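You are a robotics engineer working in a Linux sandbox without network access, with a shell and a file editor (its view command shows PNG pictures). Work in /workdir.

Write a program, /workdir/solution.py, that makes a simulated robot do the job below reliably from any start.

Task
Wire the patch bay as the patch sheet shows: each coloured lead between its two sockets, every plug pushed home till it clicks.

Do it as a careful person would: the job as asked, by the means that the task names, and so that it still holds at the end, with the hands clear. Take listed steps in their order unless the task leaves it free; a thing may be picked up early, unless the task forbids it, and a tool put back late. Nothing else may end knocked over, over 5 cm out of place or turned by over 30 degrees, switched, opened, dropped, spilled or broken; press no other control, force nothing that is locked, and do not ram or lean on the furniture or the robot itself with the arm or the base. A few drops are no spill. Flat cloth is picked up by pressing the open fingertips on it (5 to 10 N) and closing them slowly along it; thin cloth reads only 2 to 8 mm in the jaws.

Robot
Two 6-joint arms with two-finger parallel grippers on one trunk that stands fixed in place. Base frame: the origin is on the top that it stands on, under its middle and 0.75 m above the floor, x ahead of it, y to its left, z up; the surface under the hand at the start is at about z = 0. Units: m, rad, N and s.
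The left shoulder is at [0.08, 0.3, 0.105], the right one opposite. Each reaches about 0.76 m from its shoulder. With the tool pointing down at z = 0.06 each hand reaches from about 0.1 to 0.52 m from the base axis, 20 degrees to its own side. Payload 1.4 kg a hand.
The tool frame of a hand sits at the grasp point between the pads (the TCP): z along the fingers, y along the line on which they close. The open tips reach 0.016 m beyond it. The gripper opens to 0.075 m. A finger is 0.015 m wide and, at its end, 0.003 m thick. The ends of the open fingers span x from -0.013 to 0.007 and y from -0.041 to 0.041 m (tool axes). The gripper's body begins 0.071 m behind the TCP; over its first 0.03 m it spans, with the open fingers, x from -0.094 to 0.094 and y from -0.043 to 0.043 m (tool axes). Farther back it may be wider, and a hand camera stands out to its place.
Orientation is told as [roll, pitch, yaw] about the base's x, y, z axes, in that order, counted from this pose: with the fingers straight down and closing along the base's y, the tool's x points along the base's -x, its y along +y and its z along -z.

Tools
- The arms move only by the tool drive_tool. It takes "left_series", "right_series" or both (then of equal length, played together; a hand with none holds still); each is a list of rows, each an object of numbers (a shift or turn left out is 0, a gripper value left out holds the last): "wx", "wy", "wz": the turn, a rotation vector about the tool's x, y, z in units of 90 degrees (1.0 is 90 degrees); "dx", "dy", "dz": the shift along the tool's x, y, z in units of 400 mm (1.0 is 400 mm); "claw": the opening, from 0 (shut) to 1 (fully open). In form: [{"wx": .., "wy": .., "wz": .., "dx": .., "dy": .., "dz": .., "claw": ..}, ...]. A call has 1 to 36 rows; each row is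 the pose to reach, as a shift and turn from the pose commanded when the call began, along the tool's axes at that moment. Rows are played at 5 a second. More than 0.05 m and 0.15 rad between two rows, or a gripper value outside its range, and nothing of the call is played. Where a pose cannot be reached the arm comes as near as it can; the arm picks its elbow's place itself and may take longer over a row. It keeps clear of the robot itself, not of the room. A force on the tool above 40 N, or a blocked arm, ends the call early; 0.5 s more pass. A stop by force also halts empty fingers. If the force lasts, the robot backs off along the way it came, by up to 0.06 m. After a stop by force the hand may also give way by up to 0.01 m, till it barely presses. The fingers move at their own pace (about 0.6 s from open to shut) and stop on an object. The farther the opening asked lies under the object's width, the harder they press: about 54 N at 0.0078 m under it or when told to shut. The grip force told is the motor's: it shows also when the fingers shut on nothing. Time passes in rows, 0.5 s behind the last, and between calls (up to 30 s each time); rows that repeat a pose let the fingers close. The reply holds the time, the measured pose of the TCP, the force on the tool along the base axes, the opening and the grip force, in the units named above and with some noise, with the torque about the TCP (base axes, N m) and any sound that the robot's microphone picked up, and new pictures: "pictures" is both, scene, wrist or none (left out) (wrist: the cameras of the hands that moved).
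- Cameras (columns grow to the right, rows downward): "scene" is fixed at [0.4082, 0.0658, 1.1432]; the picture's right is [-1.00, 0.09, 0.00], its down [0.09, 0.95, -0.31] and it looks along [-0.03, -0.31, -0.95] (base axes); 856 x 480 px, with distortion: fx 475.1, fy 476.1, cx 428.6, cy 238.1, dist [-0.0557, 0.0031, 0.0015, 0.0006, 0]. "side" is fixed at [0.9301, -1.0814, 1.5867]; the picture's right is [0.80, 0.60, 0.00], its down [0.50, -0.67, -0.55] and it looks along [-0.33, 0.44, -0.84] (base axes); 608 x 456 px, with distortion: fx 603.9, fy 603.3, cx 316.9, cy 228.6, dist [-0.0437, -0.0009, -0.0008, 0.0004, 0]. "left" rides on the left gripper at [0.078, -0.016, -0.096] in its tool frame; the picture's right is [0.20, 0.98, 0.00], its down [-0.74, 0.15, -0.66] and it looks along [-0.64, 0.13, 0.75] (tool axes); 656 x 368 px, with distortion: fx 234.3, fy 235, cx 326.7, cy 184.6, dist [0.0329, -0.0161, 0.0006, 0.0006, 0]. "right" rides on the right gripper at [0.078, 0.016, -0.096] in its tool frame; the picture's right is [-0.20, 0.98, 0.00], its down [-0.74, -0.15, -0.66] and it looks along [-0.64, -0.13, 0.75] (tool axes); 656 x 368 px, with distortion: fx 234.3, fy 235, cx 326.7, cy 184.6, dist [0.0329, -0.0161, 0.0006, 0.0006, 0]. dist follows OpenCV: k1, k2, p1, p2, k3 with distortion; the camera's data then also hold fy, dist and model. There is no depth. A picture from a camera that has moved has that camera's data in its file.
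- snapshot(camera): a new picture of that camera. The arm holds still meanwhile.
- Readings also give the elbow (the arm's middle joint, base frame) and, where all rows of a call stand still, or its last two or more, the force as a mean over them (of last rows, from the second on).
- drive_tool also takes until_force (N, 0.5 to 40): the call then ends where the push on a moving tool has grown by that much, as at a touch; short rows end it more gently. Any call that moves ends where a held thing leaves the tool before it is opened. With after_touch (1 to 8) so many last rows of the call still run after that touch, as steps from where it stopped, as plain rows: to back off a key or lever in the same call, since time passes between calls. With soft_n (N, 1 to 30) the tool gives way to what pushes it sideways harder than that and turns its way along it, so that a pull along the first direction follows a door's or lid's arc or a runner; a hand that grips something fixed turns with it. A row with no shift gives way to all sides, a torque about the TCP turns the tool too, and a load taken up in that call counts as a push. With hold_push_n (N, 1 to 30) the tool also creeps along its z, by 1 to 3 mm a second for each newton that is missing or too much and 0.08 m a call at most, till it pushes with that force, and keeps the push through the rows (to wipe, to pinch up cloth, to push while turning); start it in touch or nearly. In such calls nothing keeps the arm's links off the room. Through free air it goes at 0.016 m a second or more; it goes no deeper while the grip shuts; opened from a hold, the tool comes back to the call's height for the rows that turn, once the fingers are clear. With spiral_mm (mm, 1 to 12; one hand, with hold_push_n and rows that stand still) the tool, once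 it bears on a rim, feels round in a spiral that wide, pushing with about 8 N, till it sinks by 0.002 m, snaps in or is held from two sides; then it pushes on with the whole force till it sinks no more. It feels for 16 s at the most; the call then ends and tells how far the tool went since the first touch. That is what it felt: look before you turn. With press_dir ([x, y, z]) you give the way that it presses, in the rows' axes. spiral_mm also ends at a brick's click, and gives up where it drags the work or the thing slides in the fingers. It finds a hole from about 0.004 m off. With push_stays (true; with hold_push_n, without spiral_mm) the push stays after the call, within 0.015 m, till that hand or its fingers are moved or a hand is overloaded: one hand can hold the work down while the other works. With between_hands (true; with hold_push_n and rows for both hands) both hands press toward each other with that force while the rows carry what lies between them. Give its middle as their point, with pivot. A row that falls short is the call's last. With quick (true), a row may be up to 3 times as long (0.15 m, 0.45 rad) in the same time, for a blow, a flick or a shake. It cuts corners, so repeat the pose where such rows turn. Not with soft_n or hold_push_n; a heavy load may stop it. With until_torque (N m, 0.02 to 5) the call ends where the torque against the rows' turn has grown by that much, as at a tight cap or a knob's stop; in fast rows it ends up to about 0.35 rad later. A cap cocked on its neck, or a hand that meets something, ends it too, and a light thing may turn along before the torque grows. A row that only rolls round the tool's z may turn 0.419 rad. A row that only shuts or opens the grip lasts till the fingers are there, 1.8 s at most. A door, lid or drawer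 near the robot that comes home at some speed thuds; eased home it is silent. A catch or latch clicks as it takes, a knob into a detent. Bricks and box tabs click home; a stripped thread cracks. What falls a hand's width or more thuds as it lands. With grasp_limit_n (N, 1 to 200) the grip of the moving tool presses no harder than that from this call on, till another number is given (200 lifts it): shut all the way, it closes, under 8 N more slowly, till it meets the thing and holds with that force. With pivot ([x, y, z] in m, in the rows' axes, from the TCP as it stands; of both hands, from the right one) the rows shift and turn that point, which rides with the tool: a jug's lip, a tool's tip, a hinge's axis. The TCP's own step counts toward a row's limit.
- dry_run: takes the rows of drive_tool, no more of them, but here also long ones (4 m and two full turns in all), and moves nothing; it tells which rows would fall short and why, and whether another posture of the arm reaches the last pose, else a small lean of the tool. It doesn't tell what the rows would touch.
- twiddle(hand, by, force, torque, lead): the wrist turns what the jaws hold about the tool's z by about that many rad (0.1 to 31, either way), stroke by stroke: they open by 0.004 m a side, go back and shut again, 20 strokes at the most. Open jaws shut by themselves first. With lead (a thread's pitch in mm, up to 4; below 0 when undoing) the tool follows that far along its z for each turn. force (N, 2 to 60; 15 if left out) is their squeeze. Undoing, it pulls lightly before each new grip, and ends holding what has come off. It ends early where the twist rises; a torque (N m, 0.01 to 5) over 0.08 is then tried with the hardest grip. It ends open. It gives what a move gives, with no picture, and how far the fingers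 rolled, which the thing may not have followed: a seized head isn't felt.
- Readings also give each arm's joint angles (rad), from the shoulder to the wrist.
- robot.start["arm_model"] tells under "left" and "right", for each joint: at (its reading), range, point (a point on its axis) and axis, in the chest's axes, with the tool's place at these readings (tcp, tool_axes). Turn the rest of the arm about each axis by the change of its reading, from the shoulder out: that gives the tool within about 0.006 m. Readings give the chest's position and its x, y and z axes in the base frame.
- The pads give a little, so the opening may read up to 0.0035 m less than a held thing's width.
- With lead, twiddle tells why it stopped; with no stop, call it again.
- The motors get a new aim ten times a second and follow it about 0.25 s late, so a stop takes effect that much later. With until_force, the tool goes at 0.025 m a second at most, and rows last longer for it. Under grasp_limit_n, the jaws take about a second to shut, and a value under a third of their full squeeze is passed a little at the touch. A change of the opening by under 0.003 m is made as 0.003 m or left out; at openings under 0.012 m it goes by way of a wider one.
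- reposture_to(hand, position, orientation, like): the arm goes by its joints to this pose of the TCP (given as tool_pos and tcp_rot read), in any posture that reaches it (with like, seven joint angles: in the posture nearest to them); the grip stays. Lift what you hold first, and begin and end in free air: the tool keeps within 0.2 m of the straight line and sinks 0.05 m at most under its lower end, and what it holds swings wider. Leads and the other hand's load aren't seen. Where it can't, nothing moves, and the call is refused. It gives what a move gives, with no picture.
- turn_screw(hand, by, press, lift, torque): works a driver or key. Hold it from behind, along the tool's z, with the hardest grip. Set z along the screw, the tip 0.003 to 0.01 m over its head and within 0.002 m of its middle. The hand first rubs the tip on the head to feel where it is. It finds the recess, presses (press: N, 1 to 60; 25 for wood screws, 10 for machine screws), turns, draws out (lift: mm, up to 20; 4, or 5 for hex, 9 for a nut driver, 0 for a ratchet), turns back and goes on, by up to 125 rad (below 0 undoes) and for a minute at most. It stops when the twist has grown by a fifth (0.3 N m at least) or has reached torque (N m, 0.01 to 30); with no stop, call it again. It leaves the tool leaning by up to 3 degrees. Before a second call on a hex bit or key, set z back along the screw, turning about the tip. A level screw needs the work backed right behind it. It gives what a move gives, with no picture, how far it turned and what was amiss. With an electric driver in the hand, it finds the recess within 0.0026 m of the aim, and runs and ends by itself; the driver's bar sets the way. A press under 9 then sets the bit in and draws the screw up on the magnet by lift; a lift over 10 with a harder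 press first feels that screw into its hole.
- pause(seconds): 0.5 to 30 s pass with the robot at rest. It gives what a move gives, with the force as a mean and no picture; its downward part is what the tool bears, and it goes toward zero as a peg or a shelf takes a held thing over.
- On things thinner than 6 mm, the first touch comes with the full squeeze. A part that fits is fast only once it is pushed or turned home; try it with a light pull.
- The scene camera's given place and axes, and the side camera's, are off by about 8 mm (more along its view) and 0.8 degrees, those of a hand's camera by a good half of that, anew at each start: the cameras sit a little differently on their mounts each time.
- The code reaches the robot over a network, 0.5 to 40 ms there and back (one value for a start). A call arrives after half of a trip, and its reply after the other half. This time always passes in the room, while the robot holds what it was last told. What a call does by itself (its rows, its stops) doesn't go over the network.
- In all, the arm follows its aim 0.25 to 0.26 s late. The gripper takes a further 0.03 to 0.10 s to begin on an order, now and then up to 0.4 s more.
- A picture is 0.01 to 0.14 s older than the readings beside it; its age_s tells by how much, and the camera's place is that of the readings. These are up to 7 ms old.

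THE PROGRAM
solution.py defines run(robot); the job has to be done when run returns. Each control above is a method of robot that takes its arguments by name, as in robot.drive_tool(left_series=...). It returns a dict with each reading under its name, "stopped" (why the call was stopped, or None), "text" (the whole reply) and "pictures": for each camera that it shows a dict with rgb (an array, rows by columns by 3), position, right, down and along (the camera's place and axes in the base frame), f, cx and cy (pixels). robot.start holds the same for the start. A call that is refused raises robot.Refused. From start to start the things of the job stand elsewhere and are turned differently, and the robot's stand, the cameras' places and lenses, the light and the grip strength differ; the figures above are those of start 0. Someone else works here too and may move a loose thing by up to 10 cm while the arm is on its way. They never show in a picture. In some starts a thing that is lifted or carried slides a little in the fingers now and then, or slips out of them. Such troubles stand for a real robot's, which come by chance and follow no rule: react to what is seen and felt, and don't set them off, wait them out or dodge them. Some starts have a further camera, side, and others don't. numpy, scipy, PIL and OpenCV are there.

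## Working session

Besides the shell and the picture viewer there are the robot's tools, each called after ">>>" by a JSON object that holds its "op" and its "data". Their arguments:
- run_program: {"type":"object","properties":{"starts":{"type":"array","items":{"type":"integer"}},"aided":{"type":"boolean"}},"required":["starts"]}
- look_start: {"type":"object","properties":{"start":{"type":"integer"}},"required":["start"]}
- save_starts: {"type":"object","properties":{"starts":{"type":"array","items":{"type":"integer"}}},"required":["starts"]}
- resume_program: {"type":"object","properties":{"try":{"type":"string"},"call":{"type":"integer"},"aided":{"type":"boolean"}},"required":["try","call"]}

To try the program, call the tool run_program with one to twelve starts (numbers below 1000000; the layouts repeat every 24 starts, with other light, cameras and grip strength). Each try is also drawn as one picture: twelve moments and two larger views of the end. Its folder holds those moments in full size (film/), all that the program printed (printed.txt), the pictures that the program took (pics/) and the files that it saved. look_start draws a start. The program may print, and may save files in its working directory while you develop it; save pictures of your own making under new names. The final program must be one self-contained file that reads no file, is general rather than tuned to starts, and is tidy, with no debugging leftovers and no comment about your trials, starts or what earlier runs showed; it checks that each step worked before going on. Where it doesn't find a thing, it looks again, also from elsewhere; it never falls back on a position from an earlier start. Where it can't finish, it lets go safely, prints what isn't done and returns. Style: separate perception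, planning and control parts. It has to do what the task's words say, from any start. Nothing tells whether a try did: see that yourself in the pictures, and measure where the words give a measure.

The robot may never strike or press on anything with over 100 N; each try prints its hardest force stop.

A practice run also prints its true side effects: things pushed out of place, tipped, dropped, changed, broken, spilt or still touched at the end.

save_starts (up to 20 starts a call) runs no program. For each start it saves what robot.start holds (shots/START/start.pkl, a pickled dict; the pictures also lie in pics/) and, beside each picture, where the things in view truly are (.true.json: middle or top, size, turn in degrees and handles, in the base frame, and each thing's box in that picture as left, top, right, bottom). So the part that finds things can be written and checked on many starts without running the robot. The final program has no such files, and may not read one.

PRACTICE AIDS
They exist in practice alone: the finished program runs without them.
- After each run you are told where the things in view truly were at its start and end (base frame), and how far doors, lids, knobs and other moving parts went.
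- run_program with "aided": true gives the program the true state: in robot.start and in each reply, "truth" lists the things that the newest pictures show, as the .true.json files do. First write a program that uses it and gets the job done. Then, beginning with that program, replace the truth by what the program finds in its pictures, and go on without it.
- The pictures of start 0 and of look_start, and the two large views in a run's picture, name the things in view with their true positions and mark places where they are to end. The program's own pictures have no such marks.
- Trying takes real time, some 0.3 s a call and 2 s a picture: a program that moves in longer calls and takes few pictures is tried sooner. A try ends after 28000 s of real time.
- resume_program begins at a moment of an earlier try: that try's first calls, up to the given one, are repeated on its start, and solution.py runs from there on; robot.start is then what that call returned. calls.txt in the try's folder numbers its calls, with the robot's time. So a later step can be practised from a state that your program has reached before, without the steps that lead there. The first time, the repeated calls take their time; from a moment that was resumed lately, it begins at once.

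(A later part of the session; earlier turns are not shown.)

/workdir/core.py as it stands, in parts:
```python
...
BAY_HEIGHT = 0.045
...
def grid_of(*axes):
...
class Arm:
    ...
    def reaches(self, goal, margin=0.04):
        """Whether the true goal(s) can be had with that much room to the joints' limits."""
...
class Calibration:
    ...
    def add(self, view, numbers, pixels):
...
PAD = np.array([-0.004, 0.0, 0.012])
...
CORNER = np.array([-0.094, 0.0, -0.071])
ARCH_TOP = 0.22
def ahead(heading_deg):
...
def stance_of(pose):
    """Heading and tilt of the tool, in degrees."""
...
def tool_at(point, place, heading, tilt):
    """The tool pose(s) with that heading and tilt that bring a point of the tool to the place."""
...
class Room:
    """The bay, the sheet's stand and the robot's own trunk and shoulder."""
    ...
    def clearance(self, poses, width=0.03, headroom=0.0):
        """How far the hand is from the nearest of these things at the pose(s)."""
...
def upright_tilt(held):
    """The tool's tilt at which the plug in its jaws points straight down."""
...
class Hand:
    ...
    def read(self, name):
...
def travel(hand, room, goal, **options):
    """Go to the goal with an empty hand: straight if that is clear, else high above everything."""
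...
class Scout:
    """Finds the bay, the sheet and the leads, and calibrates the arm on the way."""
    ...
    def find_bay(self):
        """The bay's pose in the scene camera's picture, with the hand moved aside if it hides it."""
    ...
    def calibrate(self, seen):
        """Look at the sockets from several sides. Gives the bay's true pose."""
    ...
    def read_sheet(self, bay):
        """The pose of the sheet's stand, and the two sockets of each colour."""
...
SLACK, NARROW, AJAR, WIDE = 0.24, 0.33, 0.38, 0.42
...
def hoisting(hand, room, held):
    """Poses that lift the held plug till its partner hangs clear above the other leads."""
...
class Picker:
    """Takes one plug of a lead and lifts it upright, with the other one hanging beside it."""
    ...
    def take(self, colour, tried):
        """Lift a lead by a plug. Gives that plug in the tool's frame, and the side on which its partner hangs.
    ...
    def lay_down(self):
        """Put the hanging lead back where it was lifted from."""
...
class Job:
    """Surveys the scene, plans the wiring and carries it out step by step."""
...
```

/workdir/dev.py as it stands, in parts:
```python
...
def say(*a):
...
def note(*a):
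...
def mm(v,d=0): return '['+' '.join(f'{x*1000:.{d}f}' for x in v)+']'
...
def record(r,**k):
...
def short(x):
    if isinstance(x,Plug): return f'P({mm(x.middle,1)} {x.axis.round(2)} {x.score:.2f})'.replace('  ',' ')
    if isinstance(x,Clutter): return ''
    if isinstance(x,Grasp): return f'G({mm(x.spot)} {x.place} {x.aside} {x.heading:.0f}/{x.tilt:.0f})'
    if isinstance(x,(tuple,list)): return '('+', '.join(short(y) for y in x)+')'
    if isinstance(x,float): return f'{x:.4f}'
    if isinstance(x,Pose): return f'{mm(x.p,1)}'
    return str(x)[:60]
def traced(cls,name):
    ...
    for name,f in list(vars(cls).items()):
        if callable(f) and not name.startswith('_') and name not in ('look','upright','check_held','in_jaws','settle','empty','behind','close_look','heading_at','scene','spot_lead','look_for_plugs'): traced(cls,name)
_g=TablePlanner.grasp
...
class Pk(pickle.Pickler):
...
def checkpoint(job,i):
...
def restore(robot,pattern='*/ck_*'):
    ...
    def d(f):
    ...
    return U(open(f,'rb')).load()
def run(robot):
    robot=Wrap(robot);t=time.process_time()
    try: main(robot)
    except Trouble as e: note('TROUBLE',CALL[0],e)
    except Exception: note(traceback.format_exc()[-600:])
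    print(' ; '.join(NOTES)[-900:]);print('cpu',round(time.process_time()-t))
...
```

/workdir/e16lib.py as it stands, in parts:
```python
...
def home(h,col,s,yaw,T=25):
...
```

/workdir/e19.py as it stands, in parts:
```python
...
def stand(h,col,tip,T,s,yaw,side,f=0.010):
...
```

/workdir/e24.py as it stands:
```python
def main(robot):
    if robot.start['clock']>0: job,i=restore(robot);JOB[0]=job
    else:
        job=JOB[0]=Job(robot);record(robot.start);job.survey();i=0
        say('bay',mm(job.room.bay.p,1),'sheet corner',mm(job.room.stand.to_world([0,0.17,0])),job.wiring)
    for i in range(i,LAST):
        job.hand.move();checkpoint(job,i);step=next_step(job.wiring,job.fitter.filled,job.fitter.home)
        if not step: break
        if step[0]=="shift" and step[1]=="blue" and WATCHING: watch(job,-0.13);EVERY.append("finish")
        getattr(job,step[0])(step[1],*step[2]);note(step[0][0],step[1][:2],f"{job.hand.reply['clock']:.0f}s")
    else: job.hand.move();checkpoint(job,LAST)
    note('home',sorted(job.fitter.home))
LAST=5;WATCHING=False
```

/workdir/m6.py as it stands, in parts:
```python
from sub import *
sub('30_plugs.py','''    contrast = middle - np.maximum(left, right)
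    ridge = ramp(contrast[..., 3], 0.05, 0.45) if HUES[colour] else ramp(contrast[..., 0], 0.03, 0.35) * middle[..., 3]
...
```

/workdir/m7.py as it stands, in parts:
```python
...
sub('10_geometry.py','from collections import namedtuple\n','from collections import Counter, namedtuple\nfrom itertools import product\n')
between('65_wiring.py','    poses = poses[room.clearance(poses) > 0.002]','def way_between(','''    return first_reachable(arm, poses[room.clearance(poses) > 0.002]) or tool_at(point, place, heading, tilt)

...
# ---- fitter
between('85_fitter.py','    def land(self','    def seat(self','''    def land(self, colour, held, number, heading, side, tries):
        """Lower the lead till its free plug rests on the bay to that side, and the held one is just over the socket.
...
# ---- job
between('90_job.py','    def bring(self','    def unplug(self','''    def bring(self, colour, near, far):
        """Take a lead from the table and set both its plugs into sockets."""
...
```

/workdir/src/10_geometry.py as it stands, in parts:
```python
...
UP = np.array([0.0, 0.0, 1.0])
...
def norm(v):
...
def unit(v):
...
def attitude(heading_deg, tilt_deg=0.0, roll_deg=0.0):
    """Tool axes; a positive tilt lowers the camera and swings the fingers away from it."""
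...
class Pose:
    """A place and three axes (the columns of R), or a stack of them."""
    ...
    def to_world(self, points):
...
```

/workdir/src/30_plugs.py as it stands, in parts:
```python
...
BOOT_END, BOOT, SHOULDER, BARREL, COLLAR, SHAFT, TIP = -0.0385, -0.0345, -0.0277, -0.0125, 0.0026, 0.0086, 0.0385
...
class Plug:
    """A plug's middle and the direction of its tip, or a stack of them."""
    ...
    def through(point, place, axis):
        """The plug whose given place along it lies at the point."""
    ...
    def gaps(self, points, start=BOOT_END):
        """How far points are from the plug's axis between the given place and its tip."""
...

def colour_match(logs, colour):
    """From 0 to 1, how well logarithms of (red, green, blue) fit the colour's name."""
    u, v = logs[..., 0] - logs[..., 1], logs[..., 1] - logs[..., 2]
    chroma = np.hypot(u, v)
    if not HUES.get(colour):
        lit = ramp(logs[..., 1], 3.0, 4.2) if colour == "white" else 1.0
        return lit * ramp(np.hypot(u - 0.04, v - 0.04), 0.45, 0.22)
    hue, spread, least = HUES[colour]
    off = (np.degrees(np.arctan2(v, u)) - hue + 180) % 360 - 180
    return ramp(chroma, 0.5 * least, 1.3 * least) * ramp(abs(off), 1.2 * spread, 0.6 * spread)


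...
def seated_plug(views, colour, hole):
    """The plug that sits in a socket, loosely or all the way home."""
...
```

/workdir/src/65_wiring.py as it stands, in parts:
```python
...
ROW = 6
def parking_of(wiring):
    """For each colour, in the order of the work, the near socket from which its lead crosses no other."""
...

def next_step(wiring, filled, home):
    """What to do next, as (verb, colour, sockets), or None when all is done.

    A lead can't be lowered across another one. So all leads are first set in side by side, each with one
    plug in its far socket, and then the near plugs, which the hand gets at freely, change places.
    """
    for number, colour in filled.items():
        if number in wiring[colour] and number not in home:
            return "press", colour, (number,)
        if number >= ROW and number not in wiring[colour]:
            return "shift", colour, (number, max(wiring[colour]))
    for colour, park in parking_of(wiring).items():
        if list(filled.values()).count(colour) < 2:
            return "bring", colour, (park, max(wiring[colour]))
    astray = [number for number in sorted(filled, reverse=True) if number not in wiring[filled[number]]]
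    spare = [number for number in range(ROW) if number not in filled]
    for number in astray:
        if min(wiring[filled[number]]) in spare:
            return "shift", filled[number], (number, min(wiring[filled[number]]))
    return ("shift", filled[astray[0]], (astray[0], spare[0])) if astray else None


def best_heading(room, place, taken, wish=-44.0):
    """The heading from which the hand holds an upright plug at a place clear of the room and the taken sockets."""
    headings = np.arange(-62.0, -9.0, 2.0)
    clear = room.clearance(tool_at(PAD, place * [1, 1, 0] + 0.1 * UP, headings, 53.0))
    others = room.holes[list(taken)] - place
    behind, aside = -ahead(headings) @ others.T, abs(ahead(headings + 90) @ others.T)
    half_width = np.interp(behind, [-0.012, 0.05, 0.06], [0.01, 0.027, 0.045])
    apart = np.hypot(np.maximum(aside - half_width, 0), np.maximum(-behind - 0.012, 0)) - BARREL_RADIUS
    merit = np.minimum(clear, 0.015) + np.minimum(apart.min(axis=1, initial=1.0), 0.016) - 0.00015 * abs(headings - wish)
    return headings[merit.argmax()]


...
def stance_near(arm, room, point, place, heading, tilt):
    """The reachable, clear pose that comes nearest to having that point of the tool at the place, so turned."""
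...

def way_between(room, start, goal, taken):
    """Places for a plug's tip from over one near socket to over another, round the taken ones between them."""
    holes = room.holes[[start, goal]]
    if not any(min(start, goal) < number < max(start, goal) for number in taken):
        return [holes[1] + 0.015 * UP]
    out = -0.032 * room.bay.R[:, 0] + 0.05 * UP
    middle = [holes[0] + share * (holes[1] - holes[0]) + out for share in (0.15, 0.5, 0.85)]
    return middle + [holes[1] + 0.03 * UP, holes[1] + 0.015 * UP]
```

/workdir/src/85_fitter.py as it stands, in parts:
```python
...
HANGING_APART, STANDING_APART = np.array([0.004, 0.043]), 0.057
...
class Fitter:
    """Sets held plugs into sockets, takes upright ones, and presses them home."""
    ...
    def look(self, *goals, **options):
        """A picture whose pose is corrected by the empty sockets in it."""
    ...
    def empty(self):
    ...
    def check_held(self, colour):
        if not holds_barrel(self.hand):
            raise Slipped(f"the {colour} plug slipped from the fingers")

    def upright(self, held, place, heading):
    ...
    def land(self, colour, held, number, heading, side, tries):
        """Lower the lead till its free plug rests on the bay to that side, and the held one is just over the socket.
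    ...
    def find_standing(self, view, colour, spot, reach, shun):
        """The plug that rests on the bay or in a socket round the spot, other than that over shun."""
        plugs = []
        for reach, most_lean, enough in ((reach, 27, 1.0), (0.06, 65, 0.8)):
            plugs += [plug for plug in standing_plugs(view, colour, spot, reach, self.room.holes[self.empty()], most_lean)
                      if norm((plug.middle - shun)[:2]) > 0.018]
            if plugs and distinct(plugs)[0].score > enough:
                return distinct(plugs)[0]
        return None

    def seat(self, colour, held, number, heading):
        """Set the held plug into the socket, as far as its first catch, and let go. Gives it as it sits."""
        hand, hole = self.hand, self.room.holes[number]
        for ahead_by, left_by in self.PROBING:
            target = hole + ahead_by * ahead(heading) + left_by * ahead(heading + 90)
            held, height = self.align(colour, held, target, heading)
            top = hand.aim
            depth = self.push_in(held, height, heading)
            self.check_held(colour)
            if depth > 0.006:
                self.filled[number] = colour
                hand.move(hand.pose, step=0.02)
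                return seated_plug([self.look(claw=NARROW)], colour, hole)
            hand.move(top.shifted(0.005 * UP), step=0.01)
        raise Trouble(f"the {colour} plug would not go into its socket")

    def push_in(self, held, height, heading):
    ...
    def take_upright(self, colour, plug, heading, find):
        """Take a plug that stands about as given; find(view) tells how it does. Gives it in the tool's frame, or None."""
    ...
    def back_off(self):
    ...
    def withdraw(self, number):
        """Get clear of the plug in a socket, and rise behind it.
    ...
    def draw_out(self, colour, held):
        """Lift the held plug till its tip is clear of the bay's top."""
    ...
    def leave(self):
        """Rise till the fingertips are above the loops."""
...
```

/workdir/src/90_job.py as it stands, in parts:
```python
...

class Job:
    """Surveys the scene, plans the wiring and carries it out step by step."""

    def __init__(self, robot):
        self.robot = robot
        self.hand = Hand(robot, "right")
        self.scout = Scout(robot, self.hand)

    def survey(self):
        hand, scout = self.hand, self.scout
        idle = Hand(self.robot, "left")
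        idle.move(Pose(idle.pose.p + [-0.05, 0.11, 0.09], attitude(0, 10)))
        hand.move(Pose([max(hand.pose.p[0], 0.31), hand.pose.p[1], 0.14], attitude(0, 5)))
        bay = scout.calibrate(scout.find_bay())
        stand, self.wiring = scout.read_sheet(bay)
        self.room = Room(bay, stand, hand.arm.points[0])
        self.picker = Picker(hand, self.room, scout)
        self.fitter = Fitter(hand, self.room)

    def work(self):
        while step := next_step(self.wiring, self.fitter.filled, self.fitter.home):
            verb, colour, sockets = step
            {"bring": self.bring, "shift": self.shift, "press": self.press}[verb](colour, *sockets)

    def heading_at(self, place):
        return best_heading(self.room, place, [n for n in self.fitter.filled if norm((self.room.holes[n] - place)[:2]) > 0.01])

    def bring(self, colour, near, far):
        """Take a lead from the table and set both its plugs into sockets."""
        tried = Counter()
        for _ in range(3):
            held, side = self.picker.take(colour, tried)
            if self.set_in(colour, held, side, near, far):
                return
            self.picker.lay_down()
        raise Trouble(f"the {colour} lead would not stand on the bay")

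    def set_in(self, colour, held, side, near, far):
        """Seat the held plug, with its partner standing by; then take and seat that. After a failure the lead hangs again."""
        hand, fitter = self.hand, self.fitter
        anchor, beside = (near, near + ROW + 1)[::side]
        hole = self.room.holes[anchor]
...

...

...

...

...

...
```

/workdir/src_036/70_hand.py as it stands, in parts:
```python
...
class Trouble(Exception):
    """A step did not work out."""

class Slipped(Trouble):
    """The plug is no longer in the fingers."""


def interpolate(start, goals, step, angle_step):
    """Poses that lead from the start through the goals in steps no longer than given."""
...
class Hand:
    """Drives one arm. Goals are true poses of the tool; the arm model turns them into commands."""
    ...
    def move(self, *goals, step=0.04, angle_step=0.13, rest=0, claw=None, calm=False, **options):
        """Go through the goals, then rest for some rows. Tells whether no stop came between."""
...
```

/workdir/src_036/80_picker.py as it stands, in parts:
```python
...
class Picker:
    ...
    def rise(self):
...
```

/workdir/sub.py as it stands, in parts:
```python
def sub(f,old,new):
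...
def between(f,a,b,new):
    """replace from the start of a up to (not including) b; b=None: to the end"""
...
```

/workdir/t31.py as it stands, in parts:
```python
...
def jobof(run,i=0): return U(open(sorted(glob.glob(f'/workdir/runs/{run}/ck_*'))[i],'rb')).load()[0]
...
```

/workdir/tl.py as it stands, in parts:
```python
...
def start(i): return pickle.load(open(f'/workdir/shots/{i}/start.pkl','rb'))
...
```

```bash
cd /workdir && cat > m8.py <<'EOF'
from sub import *
between('65_wiring.py','def next_step(','def best_heading','''def next_step(wiring, filled, home, left_out):
    """What to do next, as (verb, colour, sockets), or None when all is done but the leads that are left out.

    A lead can't be lowered across another one. So all leads are first set in side by side, each with one
    plug in its far socket, and then the near plugs, which the hand gets at freely, change places.
    """
    seated = Counter(filled.values())
    for number, colour in filled.items():
        if seated[colour] == 1:
            return "retrieve", colour, (number,)
    for number, colour in filled.items():
        if number in wiring[colour] and number not in home:
            return "press", colour, (number,)
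        if number >= ROW and number not in wiring[colour]:
            return "shift", colour, (number, max(wiring[colour]))
    for colour, park in parking_of(wiring).items():
        if not seated[colour] and colour not in left_out:
            return "bring", colour, (park, max(wiring[colour]))
    astray = [number for number in sorted(filled, reverse=True) if number not in wiring[filled[number]]]
    spare = [number for number in range(ROW) if number not in filled]
    for number in astray:
        if min(wiring[filled[number]]) in spare:
            return "shift", filled[number], (number, min(wiring[filled[number]]))
    return ("shift", filled[astray[0]], (astray[0], spare[0])) if astray else None


''')
sub('70_hand.py','''class Slipped(Trouble):
    """The plug is no longer in the fingers."""


''','')
sub('85_fitter.py','raise Slipped(','raise Trouble(')
sub('85_fitter.py','''and let go. Gives it as it sits."""''','''and let go. Gives it as it sits, or None."""''')
sub('85_fitter.py','''        raise Trouble(f"the {colour} plug would not go into its socket")
''','''        return None
''')
between('90_job.py','class Job:',None,'''class Job:
    """Surveys the scene, plans the wiring and carries it out step by step."""

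    MOST_SETBACKS = 3

    def __init__(self, robot):
        self.robot = robot
        self.hand = Hand(robot, "right")
        self.scout = Scout(robot, self.hand)
        self.setbacks, self.left_out = Counter(), set()

    def survey(self):
        hand, scout = self.hand, self.scout
        idle = Hand(self.robot, "left")
        idle.move(Pose(idle.pose.p + [-0.05, 0.11, 0.09], attitude(0, 10)))
        hand.move(Pose([max(hand.pose.p[0], 0.31), hand.pose.p[1], 0.14], attitude(0, 5)))
        bay = scout.calibrate(scout.find_bay())
        stand, self.wiring = scout.read_sheet(bay)
        self.room = Room(bay, stand, hand.arm.points[0])
        self.picker = Picker(hand, self.room, scout)
        self.fitter = Fitter(hand, self.room)

    def advance(self):
        """Try the next step. Tells whether there is any use in going on."""
        step = next_step(self.wiring, self.fitter.filled, self.fitter.home, self.left_out)
        if step is None:
            return False
        verb, colour, sockets = step
        try:
            getattr(self, verb)(colour, *sockets)
        except (Trouble, self.robot.Refused) as trouble:
            print(f"Setback: {trouble}")
            self.let_go()
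            self.setbacks[colour] += 1
            if self.setbacks[colour] >= self.MOST_SETBACKS:
                self.left_out.add(colour)
                return colour not in self.fitter.filled.values()
        return True

    def let_go(self):
        """Open the fingers and rise."""
        self.let_go_at = self.hand.pose.to_world(PAD)
        self.hand.move(claw=WIDE, rest=1, grasp_limit_n=200)
        if self.room.gaps(self.let_go_at) < 0.06 and BAY_HEIGHT < self.let_go_at[2]:
            self.fitter.back_off()
            self.fitter.leave()
        else:
            self.picker.let_go()

    def heading_at(self, place):
        return best_heading(self.room, place, [n for n in self.fitter.filled if norm((self.room.holes[n] - place)[:2]) > 0.01])

    def come_behind(self, place):
        heading = self.heading_at(place)
        above = place * [1, 1, 0] - 0.036 * ahead(heading) + 0.22 * UP
        travel(self.hand, self.room, stance_near(self.hand.arm, self.room, PAD, above, heading, 40.0), claw=WIDE)
        return heading

    def bring(self, colour, near, far):
        """Take a lead from the table and set both its plugs into sockets."""
        tried = Counter()
        for _ in range(3):
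            held, side = self.picker.take(colour, tried)
            if self.set_in(colour, held, side, near, far):
                return
            self.picker.lay_down()
        raise Trouble(f"the {colour} lead would not stand on the bay")

    def set_in(self, colour, held, side, near, far):
        """Seat the held plug, with its partner standing by; then take and seat that. After a failure the lead hangs again."""
        hand, fitter = self.hand, self.fitter
        anchor, beside = (near, near + ROW + 1)[::side]
        heading = self.heading_at(self.room.holes[anchor])
        for tries in (3, 1):
            held, free = fitter.land(colour, held, anchor, heading, side, tries)
            if plug := free and fitter.seat(colour, held, anchor, heading):
                fitter.back_off()
                if held := self.take_free(colour, free, anchor, heading):
                    self.finish(colour, held, far if side == 1 and upright_tilt(held) < 56 else beside)
                    return True
                held = self.unplug(colour, anchor, plug, heading)
            hand.move(*hoisting(hand, self.room, held), step=0.035, calm=True)
        return False

    def retrieve(self, colour, anchor):
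        """Seat the free plug of a lead that has its other end in a socket, in the nearest socket of the other row."""
        holes = self.room.holes
        spot = holes[anchor] + STANDING_APART * unit((self.let_go_at - holes[anchor]) * [1, 1, 0])
        held = self.take_free(colour, Plug.through(spot, TIP, -UP), anchor, self.come_behind(spot))
        if held is None:
            raise Trouble(f"the free {colour} plug could not be taken")
        goals = [number for number in self.fitter.empty() if number // ROW != anchor // ROW]
        self.finish(colour, held, min(goals, key=lambda number: norm(holes[number] - self.hand.pose.to_world(held.tip))))

    def shift(self, colour, start, goal):
        """Move a plug from one socket to another in its row."""
        hole = self.room.holes[start]
        held = self.unplug(colour, start, loose_in(hole), self.come_behind(hole))
        self.finish(colour, held, goal, way_round(self.room, start, goal, self.fitter.filled))

    def press(self, colour, number):
        """Push home a plug that sits in its socket."""
        fitter, hole = self.fitter, self.room.holes[number]
        pressed = fitter.press(colour, number, loose_in(hole), self.come_behind(hole))
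        fitter.leave()
        if not pressed:
            raise Trouble(f"a {colour} plug would not go home")

    def take_free(self, colour, plug, anchor, heading):
        """Take and lift the plug that stands on the bay beside its seated partner. Gives it in the tool's frame, or None."""
        fitter, hole = self.fitter, self.room.holes[anchor]
        held = fitter.take_upright(colour, plug, heading, lambda view: fitter.find_standing(view, colour, plug.tip, 0.02, hole))
        if held is not None:
            fitter.draw_out(colour, held)
        return held

    def unplug(self, colour, number, plug, heading):
        """Take a plug out of its socket. Gives it in the tool's frame."""
        fitter, hole = self.fitter, self.room.holes[number]
        for _ in range(2):
            held = fitter.take_upright(colour, plug, heading, lambda view: seated_plug([view], colour, hole))
            if held is not None:
                fitter.draw_out(colour, held)
                del fitter.filled[number]
                return held
        raise Trouble(f"the {colour} plug could not be taken out of its socket")

    def finish(self, colour, held, number, way=()):
        """Carry the held plug along the way to a socket, and press it home if it is to stay there."""
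        fitter, way = self.fitter, [*way, self.room.holes[number] + 0.015 * UP]
        heading = self.heading_at(way[-1])
        self.hand.move(*(fitter.upright(held, place, self.heading_at(place)) for place in way), step=0.015, angle_step=0.1)
        plug = fitter.seat(colour, held, number, heading)
        if plug is None:
            raise Trouble(f"the {colour} plug would not go into its socket")
        fitter.withdraw(number)
        if number in self.wiring[colour]:
            fitter.press(colour, number, plug, heading)
        fitter.leave()

    def inspect(self):
        """Look over the bay from the robot's side, and strike off the plugs that are seen not to be home."""
        hand, fitter, views = self.hand, self.fitter, []
        for pose in lookouts(hand.arm, self.room):
            travel(hand, self.room, pose, claw=1)
            views.append(fitter.look(rest=0))
        return views


''')
between('65_wiring.py','def way_between(',None,'''def way_round(room, start, goal, taken):
    """Places for a plug's tip from over one near socket toward another, round the taken ones between them."""
    holes = room.holes[[start, goal]]
    if not any(min(start, goal) < number < max(start, goal) for number in taken):
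        return []
    out = -0.032 * room.bay.R[:, 0] + 0.05 * UP
    return [holes[0] + share * (holes[1] - holes[0]) + out for share in (0.15, 0.5, 0.85)] + [holes[1] + 0.03 * UP]


def lookouts(arm, room):
    """Poses between the robot and the bay, clear of the loops, from which the hand's camera sees the plugs."""
    return [stance_near(arm, room, PAD, room.bay.to_world([-0.075, aside, 0.125]), heading, 5.0)
            for aside, heading in ((-0.09, 20.0), (0.0, 0.0), (0.09, -20.0))]


''')
sub('30_plugs.py','def colour_match(','''def loose_in(hole):
    """A plug that sits in the hole short of home."""
    return Plug.through(hole - 0.017 * UP, TIP, -UP)


def colour_match(''')
EOF
python3 m8.py && python3 build.py && cat > t39.py <<'EOF'
from t31 import *
for run in ('037_start5','036_start12'):
    job=jobof(run);room=job.room;arm=job.hand.arm
    for p in lookouts(arm,room):
        print(p.p.round(3),np.round(stance_of(p)),arm.reaches(p),room.clearance(p,0.075,ARCH_TOP-BAY_HEIGHT).round(3),p.to_world(CORNER).round(3))
EOF
python3 t39.py
```

```text
undefined: []
[ 0.209 -0.383  0.181] [20.  8.] True -0.01 [ 0.288 -0.354  0.265]
[ 0.209 -0.291  0.181] [0. 8.] True -0.012 [ 0.292 -0.291  0.265]
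[ 0.208 -0.199  0.181] [-20.   8.] True -0.01 [ 0.286 -0.227  0.265]
[ 0.21  -0.383  0.181] [20.  8.] False -0.01 [ 0.289 -0.355  0.265]
[ 0.21  -0.291  0.181] [0. 8.] True -0.012 [ 0.293 -0.291  0.265]
[ 0.209 -0.199  0.181] [-20.   8.] False -0.01 [ 0.288 -0.228  0.265]
```

```bash
cd /workdir && cat > t39.py <<'EOF'
from t31 import *
jobs=[jobof(r) for r in ('037_start5','036_start12','034_start8')[:2]]
G=grid_of(np.arange(-0.11,0.2,0.02),np.arange(-0.24,0.25,0.03),np.arange(0.05,0.2,0.03),np.arange(-160,161,20.),np.arange(-10,51,15.))
room=jobs[0].room
P=tool_at(PAD,room.bay.to_world(G[:,:3]),G[:,3],G[:,4])
cam=P.to_world([0.078,0.016,-0.096]);look=P.R@np.array([-0.64,-0.13,0.75])
for ty in (-0.065,0.065):
    T=room.bay.to_world([0,ty,0.025]);d=T-cam
    ok=(np.sum(unit(d)*look,-1)>0.85)&(norm(d)<0.3)
    idx=np.flatnonzero(ok);idx=idx[room.clearance(P[idx],0.075,ARCH_TOP-BAY_HEIGHT)>0.008]
    for j in jobs: idx=idx[j.hand.arm.reaches(P[idx],0.06)]
    res=norm(d[idx,:2])/norm(d[idx])**2*np.abs(unit(d[idx,:2])[:,0])**0.5
    for i in idx[np.argsort(-res)[:8]]: print(ty,G[i].round(2),cam[i].round(3),norm(d[i]).round(3))
EOF
python3 t39.py
```

```text
Traceback (most recent call last):
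  File "/workdir/t39.py", line 6, in <module>
    cam=P.to_world([0.078,0.016,-0.096]);look=P.R@np.array([-0.64,-0.13,0.75])
  File "/workdir/core.py", line 81, in to_world
    return np.asarray(points, float) @ np.swapaxes(self.R, -1, -2) + origin
           ~~~~~~~~~~~~~~~~~~~~~~~~~~~~~~~~~~~~~~~~~~~~~~~~~~~~~~~~^~~~~~~~
numpy._core._exceptions._ArrayMemoryError: Unable to allocate 430. GiB for an array with shape (138720, 138720, 3) and data type float64
```

```bash
cd /workdir && sed -i 's/cam=P.to_world(\[0.078,0.016,-0.096\])/cam=P.to_world([[0.078,0.016,-0.096]])[:,0]/' t39.py && python3 t39.py
```

```text
-0.065 [-0.07 -0.06  0.14  0.   50.  ] [ 0.084 -0.335  0.192] 0.24
-0.065 [-0.07 -0.03  0.14  0.   50.  ] [ 0.084 -0.305  0.192] 0.244
-0.065 [-0.07 -0.15  0.08 20.   35.  ] [ 0.093 -0.47   0.166] 0.247
-0.065 [-0.07 -0.12  0.08 40.   35.  ] [ 0.111 -0.481  0.166] 0.239
-0.065 [ -0.11  -0.09   0.11 -40.    35.  ] [ 0.091 -0.286  0.196] 0.245
-0.065 [ -0.09  -0.06   0.14 -20.    50.  ] [ 0.078 -0.289  0.192] 0.253
-0.065 [-0.09 -0.03  0.14  0.   50.  ] [ 0.064 -0.305  0.192] 0.261
-0.065 [ -0.11  -0.09   0.11 -20.    35.  ] [ 0.064 -0.322  0.196] 0.261
0.065 [-0.07  0.09  0.05  0.   50.  ] [ 0.083 -0.185  0.102] 0.212
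0.065 [-0.07  0.12  0.05  0.   50.  ] [ 0.083 -0.155  0.102] 0.22
0.065 [-0.07  0.09  0.08  0.   50.  ] [ 0.083 -0.185  0.132] 0.218
0.065 [-0.09  0.09  0.05  0.   50.  ] [ 0.063 -0.185  0.102] 0.231
0.065 [-0.09  0.15  0.05 20.   50.  ] [ 0.065 -0.172  0.102] 0.232
0.065 [-0.07  0.12  0.08  0.   50.  ] [ 0.083 -0.155  0.132] 0.226
0.065 [ -0.09   0.09   0.05 -20.    50.  ] [ 0.077 -0.139  0.102] 0.231
0.065 [-0.09  0.09  0.05  0.   35.  ] [ 0.069 -0.185  0.136] 0.233
```

```bash
cd /workdir && python3 - <<'EOF'
from sub import *
between('65_wiring.py','    return [stance_near(arm, room, PAD, room.bay.to_world([-0.075',None,'''    return [stance_near(arm, room, PAD, room.bay.to_world([-0.09, aside, height]), heading, 35.0)
            for aside, height, heading in ((-0.08, 0.13, -15.0), (0.0, 0.14, -10.0), (0.09, 0.11, -10.0))]


''')
open('e24.py','w').write('''def main(robot):
    if robot.start['clock']>0: job,i=restore(robot);JOB[0]=job
    else:
        job=JOB[0]=Job(robot);record(robot.start);job.survey();i=0
        say('bay',mm(job.room.bay.p,1),'sheet corner',mm(job.room.stand.to_world([0,0.17,0])),job.wiring)
    for i in range(i,LAST):
        job.hand.move();checkpoint(job,i);step=next_step(job.wiring,job.fitter.filled,job.fitter.home,job.left_out)
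        if not job.advance(): break
        note(step[0][0]+step[1][:2],f"{job.hand.reply['clock']:.0f}")
    else: job.hand.move();checkpoint(job,LAST)
    if len(job.fitter.home)==10: job.inspect()
    note('home',len(job.fitter.home))
LAST=25;WATCHING=False
''')
s=open('dev.py').read()
s=s.replace("'look_for_plugs')","'look_for_plugs','advance')")
s=s.replace("def run(robot):","_print=print\ndef print(*a):\n    if str(a[0]).startswith('Setback'): note(CALL[0],*a)\n    else: _print(*a)\ndef run(robot):")
s=s.replace("_print=print","import builtins;_print=builtins.print")
s=s.replace("    return str(x)[:60]","    if isinstance(x,View): return 'view'\n    return str(x)[:60]")
open('dev.py','w').write(s)
EOF
python3 build.py dev.py e24.py && cat > t39.py <<'EOF'
from t31 import *
for run in ('037_start5','036_start12','034_start8'):
    try: job=jobof(run)
    except Exception as e: print(e);continue
    room=job.room;arm=job.hand.arm
    for p in lookouts(arm,room):
        print(p.p.round(3),np.round(stance_of(p)),arm.reaches(p),room.clearance(p,0.075,ARCH_TOP-BAY_HEIGHT).round(3),p.to_world(CORNER).round(3))
EOF
python3 t39.py
```

```text
undefined: []
[ 0.19  -0.368  0.183] [-15.  35.] True 0.012 [ 0.225 -0.377  0.295]
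[ 0.189 -0.289  0.193] [-10.  35.] True 0.019 [ 0.225 -0.295  0.305]
[ 0.189 -0.199  0.163] [-10.  35.] True 0.014 [ 0.224 -0.205  0.275]
[ 0.191 -0.369  0.183] [-15.  35.] True 0.012 [ 0.226 -0.378  0.295]
[ 0.19  -0.289  0.193] [-10.  35.] True 0.019 [ 0.226 -0.296  0.305]
[ 0.19  -0.199  0.163] [-10.  35.] True 0.014 [ 0.225 -0.206  0.275]
[ 0.189 -0.316  0.183] [-15.  35.] True 0.012 [ 0.224 -0.326  0.295]
[ 0.19  -0.237  0.193] [-10.  35.] True 0.02 [ 0.226 -0.244  0.305]
[ 0.191 -0.147  0.163] [-10.  35.] True 0.011 [ 0.226 -0.154  0.275]
```

>>> {"op": "run_program", "data": {"starts": [31,35,40,41,43,47,25,26,27,28,30,33], "aided": true}}

```text
start 31: the program crashed; ended at 1 s after 1 calls; force stops 0; side effects: none; picture: runs/038_start31/film.png
truly, at the start (base frame, m): purple patch lead middle [0.394, -0.646, 0.004]; purple jack plug middle [0.294, -0.627, 0.007], turned 66.0 degrees; purple jack plug middle [0.314, -0.583, 0.007], turned 66.0 degrees; yellow patch lead middle [0.297, -0.539, 0.004]; yellow jack plug middle [0.198, -0.512, 0.007], turned 60.0 degrees; yellow jack plug middle [0.222, -0.471, 0.007], turned 60.0 degrees; white patch lead middle [0.231, -0.197, 0.049]; white jack plug middle [0.171, -0.209, 0.007], turned 83.0 degrees; white jack plug middle [0.177, -0.162, 0.007], turned 83.0 degrees; blue patch lead middle [0.311, 0.051, 0.004]; blue jack plug middle [0.231, -0.013, 0.007], turned 115.0 degrees; blue jack plug middle [0.211, 0.031, 0.007], turned 115.0 degrees; orange patch lead middle [0.381, 0.134, 0.004]; orange jack plug middle [0.28, 0.146, 0.007], turned 70.0 degrees; orange jack plug middle [0.297, 0.191, 0.007], turned 70.0 degrees; valve holder middle [0.2, 0.48, 0.012], turned 90.0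 degrees
truly, at the end (base frame, m): purple patch lead middle [0.394, -0.646, 0.004]; purple jack plug middle [0.294, -0.627, 0.007], turned 66.0 degrees; purple jack plug middle [0.314, -0.583, 0.007], turned 66.0 degrees; yellow patch lead middle [0.297, -0.539, 0.004]; yellow jack plug middle [0.198, -0.512, 0.007], turned 60.0 degrees; yellow jack plug middle [0.222, -0.471, 0.007], turned 60.0 degrees; white patch lead middle [0.231, -0.197, 0.049]; white jack plug middle [0.171, -0.209, 0.007], turned 83.0 degrees; white jack plug middle [0.177, -0.162, 0.007], turned 83.0 degrees; blue patch lead middle [0.311, 0.051, 0.004]; blue jack plug middle [0.231, -0.013, 0.007], turned 115.0 degrees; blue jack plug middle [0.211, 0.031, 0.007], turned 115.0 degrees; orange patch lead middle [0.381, 0.134, 0.004]; orange jack plug middle [0.28, 0.146, 0.007], turned 70.0 degrees; orange jack plug middle [0.297, 0.191, 0.007], turned 70.0 degrees; burnt valve middle [0.2, 0.48, 0.044], turned 90.0 degrees
Traceback (most recent call last):
  File "solution.py", line 2102, in run
    try: main(robot)
         ~~~~^^^^^^^
  File "solution.py", line 2126, in main
    job=JOB[0]=Job(robot);record(robot.start);job.survey();i=0
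                                              ~~~~~~~~~~^^
  File "solution.py", line 2046, in g
    r=f(*a,**k)
  File "solution.py", line 1857, in survey
    idle.move(Pose(idle.pose.p + [-0.05, 0.11, 0.09], attitude(0, 10)))
    ~~~~~~~~~^^^^^^^^^^^^^^^^^^^^^^^^^^^^^^^^^^^^^^^^^^^^^^^^^^^^^^^^^^
  File "solution.py", line 1248, in move
    if not self.play(part, claw, pictures="none" if readings else pictures, **options):
           ~~~~~~~~~^^^^^^^^^^^^^^^^^^^^^^^^^^^^^^^^^^^^^^^^^^^^^^^^^^^^^^^^^^^^^^^^^^
  File "solution.py", line 2114, in play2
    if not(WATCH[0] and self.side=='right'): return _play2(self,readings,claw,**o)
                                                    ~~~~~~^^^^^^^^^^^^^^^^^^^^^^^^
  File "solution.py", line 2028, in play
    say(f"{CALL[0]} {'.'.join(STACK[-2:])} t={r['clock']:.0f} p={mm(P.to_world(PAD))} {ypr(P.R)} e={mm(self.reading.p-self.command.p)} w={self.width*1000:.1f} {x[:220]}")
    ~~~^^^^^^^^^^^^^^^^^^^^^^^^^^^^^^^^^^^^^^^^^^^^^^^^^^^^^^^^^^^^^^^^^^^^^^^^^^^^^^^^^^^^^^^^^^^^^^^^^^^^^^^^^^^^^^^^^^^^^^^^^^^^^^^^^^^^^^^^^^^^^^^^^^^^^^^^^^^^^^^^^^^
  File "solution.py", line 2000, in say
    with open('trace.txt','a') as f: print(*a,file=f)
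                                     ~~~~~^^^^^^^^^^^
TypeError: print() got an unexpected keyword argument 'file'

During handling of the above exception, another exception occurred:

Traceback (most recent call last):
  File "solution.py", line 2104, in run
    except Exception: note(traceback.format_exc()[-600:])
                      ~~~~^^^^^^^^^^^^^^^^^^^^^^^^^^^^^^^
  File "solution.py", line 2002, in note
    s=' '.join(str(x) for x in a);NOTES.append(s);say('##',s)
                                                  ~~~^^^^^^^^
  File "solution.py", line 2000, in say
    with open('trace.txt','a') as f: print(*a,file=f)
                                     ~~~~~^^^^^^^^^^^
TypeError: print() got an unexpected keyword argument 'file'

start 35: the program crashed; ended at 1 s after 1 calls; force stops 0; side effects: none; picture: runs/038_start35/film.png
truly, at the start (base frame, m): purple patch lead middle [0.384, -0.579, 0.004]; purple jack plug middle [0.291, -0.619, 0.007], turned 100.0 degrees; purple jack plug middle [0.282, -0.572, 0.007], turned 100.0 degrees; yellow patch lead middle [0.371, -0.48, 0.004]; yellow jack plug middle [0.276, -0.518, 0.007], turned 98.0 degrees; yellow jack plug middle [0.269, -0.47, 0.007], turned 98.0 degrees; white patch lead middle [0.384, -0.075, 0.004]; white jack plug middle [0.282, -0.079, 0.007], turned 79.0 degrees; white jack plug middle [0.291, -0.032, 0.007], turned 79.0 degrees; blue patch lead middle [0.24, -0.056, 0.009]; blue jack plug middle [0.144, -0.031, 0.007], turned 64.0 degrees; blue jack plug middle [0.165, 0.012, 0.007], turned 64.0 degrees; orange patch lead middle [0.413, 0.056, 0.004]; orange jack plug middle [0.315, 0.028, 0.007], turned 93.0 degrees; orange jack plug middle [0.313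, 0.076, 0.007], turned 93.0 degrees; burnt valve middle [0.2, 0.48, 0.044], turned 90.0 degrees
truly, at the end (base frame, m): purple patch lead middle [0.384, -0.579, 0.004]; purple jack plug middle [0.291, -0.619, 0.007], turned 100.0 degrees; purple jack plug middle [0.282, -0.572, 0.007], turned 100.0 degrees; yellow patch lead middle [0.371, -0.48, 0.004]; yellow jack plug middle [0.276, -0.518, 0.007], turned 98.0 degrees; yellow jack plug middle [0.269, -0.47, 0.007], turned 98.0 degrees; white patch lead middle [0.384, -0.075, 0.004]; white jack plug middle [0.282, -0.079, 0.007], turned 79.0 degrees; white jack plug middle [0.291, -0.032, 0.007], turned 79.0 degrees; blue patch lead middle [0.24, -0.056, 0.009]; blue jack plug middle [0.144, -0.031, 0.007], turned 64.0 degrees; blue jack plug middle [0.165, 0.012, 0.007], turned 64.0 degrees; orange patch lead middle [0.413, 0.056, 0.004]; orange jack plug middle [0.315, 0.028, 0.007], turned 93.0 degrees; orange jack plug middle [0.313, 0.076, 0.007], turned 93.0 degrees; burnt valve middle [0.2, 0.48, 0.044], turned 90.0 degrees
Traceback (most recent call last):
  File "solution.py", line 2102, in run
    try: main(robot)
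         ~~~~^^^^^^^
  File "solution.py", line 2126, in main
    job=JOB[0]=Job(robot);record(robot.start);job.survey();i=0
                                              ~~~~~~~~~~^^
  File "solution.py", line 2046, in g
    r=f(*a,**k)
  File "solution.py", line 1857, in survey
    idle.move(Pose(idle.pose.p + [-0.05, 0.11, 0.09], attitude(0, 10)))
    ~~~~~~~~~^^^^^^^^^^^^^^^^^^^^^^^^^^^^^^^^^^^^^^^^^^^^^^^^^^^^^^^^^^
  File "solution.py", line 1248, in move
    if not self.play(part, claw, pictures="none" if readings else pictures, **options):
           ~~~~~~~~~^^^^^^^^^^^^^^^^^^^^^^^^^^^^^^^^^^^^^^^^^^^^^^^^^^^^^^^^^^^^^^^^^^
  File "solution.py", line 2114, in play2
    if not(WATCH[0] and self.side=='right'): return _play2(self,readings,claw,**o)
                                                    ~~~~~~^^^^^^^^^^^^^^^^^^^^^^^^
  File "solution.py", line 2028, in play
    say(f"{CALL[0]} {'.'.join(STACK[-2:])} t={r['clock']:.0f} p={mm(P.to_world(PAD))} {ypr(P.R)} e={mm(self.reading.p-self.command.p)} w={self.width*1000:.1f} {x[:220]}")
    ~~~^^^^^^^^^^^^^^^^^^^^^^^^^^^^^^^^^^^^^^^^^^^^^^^^^^^^^^^^^^^^^^^^^^^^^^^^^^^^^^^^^^^^^^^^^^^^^^^^^^^^^^^^^^^^^^^^^^^^^^^^^^^^^^^^^^^^^^^^^^^^^^^^^^^^^^^^^^^^^^^^^^^
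  File "solution.py", line 2000, in say
    with open('trace.txt','a') as f: print(*a,file=f)
                                     ~~~~~^^^^^^^^^^^
TypeError: print() got an unexpected keyword argument 'file'

During handling of the above exception, another exception occurred:

Traceback (most recent call last):
  File "solution.py", line 2104, in run
    except Exception: note(traceback.format_exc()[-600:])
                      ~~~~^^^^^^^^^^^^^^^^^^^^^^^^^^^^^^^
  File "solution.py", line 2002, in note
    s=' '.join(str(x) for x in a);NOTES.append(s);say('##',s)
                                                  ~~~^^^^^^^^
  File "solution.py", line 2000, in say
    with open('trace.txt','a') as f: print(*a,file=f)
                                     ~~~~~^^^^^^^^^^^
TypeError: print() got an unexpected keyword argument 'file'

start 40: the program crashed; ended at 1 s after 1 calls; force stops 0; side effects: none; picture: runs/038_start40/film.png
truly, at the start (base frame, m): purple patch lead middle [0.373, -0.605, 0.004]; purple jack plug middle [0.273, -0.625, 0.007], turned 88.0 degrees; purple jack plug middle [0.275, -0.577, 0.007], turned 88.0 degrees; yellow patch lead middle [0.379, -0.496, 0.004]; yellow jack plug middle [0.283, -0.529, 0.007], turned 96.0 degrees; yellow jack plug middle [0.278, -0.481, 0.007], turned 96.0 degrees; white patch lead middle [0.246, -0.063, 0.004]; white jack plug middle [0.16, -0.118, 0.007], turned 109.0 degrees; white jack plug middle [0.145, -0.073, 0.007], turned 109.0 degrees; blue patch lead middle [0.343, 0.044, 0.006]; blue jack plug middle [0.246, 0.015, 0.007], turned 93.0 degrees; blue jack plug middle [0.243, 0.064, 0.007], turned 90.0 degrees; orange patch lead middle [0.278, 0.096, 0.004]; orange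 jack plug middle [0.179, 0.123, 0.007], turned 62.0 degrees; orange jack plug middle [0.203, 0.165, 0.007], turned 61.0 degrees; burnt valve middle [0.2, 0.48, 0.044], turned 90.0 degrees
truly, at the end (base frame, m): purple patch lead middle [0.373, -0.605, 0.004]; purple jack plug middle [0.273, -0.625, 0.007], turned 88.0 degrees; purple jack plug middle [0.275, -0.577, 0.007], turned 88.0 degrees; yellow patch lead middle [0.379, -0.496, 0.004]; yellow jack plug middle [0.283, -0.529, 0.007], turned 96.0 degrees; yellow jack plug middle [0.278, -0.481, 0.007], turned 96.0 degrees; white patch lead middle [0.246, -0.063, 0.004]; white jack plug middle [0.16, -0.118, 0.007], turned 109.0 degrees; white jack plug middle [0.145, -0.073, 0.007], turned 109.0 degrees; blue patch lead middle [0.343, 0.044, 0.006]; blue jack plug middle [0.246, 0.015, 0.007], turned 93.0 degrees; blue jack plug middle [0.243, 0.064, 0.007], turned 90.0 degrees; orange patch lead middle [0.278, 0.096, 0.004]; orange jack plug middle [0.179, 0.123, 0.007], turned 62.0 degrees; orange jack plug middle [0.203, 0.165, 0.007], turned 61.0 degrees; burnt valve middle [0.2, 0.48, 0.044], turned 90.0 degrees
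Traceback (most recent call last):
  File "solution.py", line 2102, in run
    try: main(robot)
         ~~~~^^^^^^^
  File "solution.py", line 2126, in main
    job=JOB[0]=Job(robot);record(robot.start);job.survey();i=0
                                              ~~~~~~~~~~^^
  File "solution.py", line 2046, in g
    r=f(*a,**k)
  File "solution.py", line 1857, in survey
    idle.move(Pose(idle.pose.p + [-0.05, 0.11, 0.09], attitude(0, 10)))
    ~~~~~~~~~^^^^^^^^^^^^^^^^^^^^^^^^^^^^^^^^^^^^^^^^^^^^^^^^^^^^^^^^^^
  File "solution.py", line 1248, in move
    if not self.play(part, claw, pictures="none" if readings else pictures, **options):
           ~~~~~~~~~^^^^^^^^^^^^^^^^^^^^^^^^^^^^^^^^^^^^^^^^^^^^^^^^^^^^^^^^^^^^^^^^^^
  File "solution.py", line 2114, in play2
    if not(WATCH[0] and self.side=='right'): return _play2(self,readings,claw,**o)
                                                    ~~~~~~^^^^^^^^^^^^^^^^^^^^^^^^
  File "solution.py", line 2028, in play
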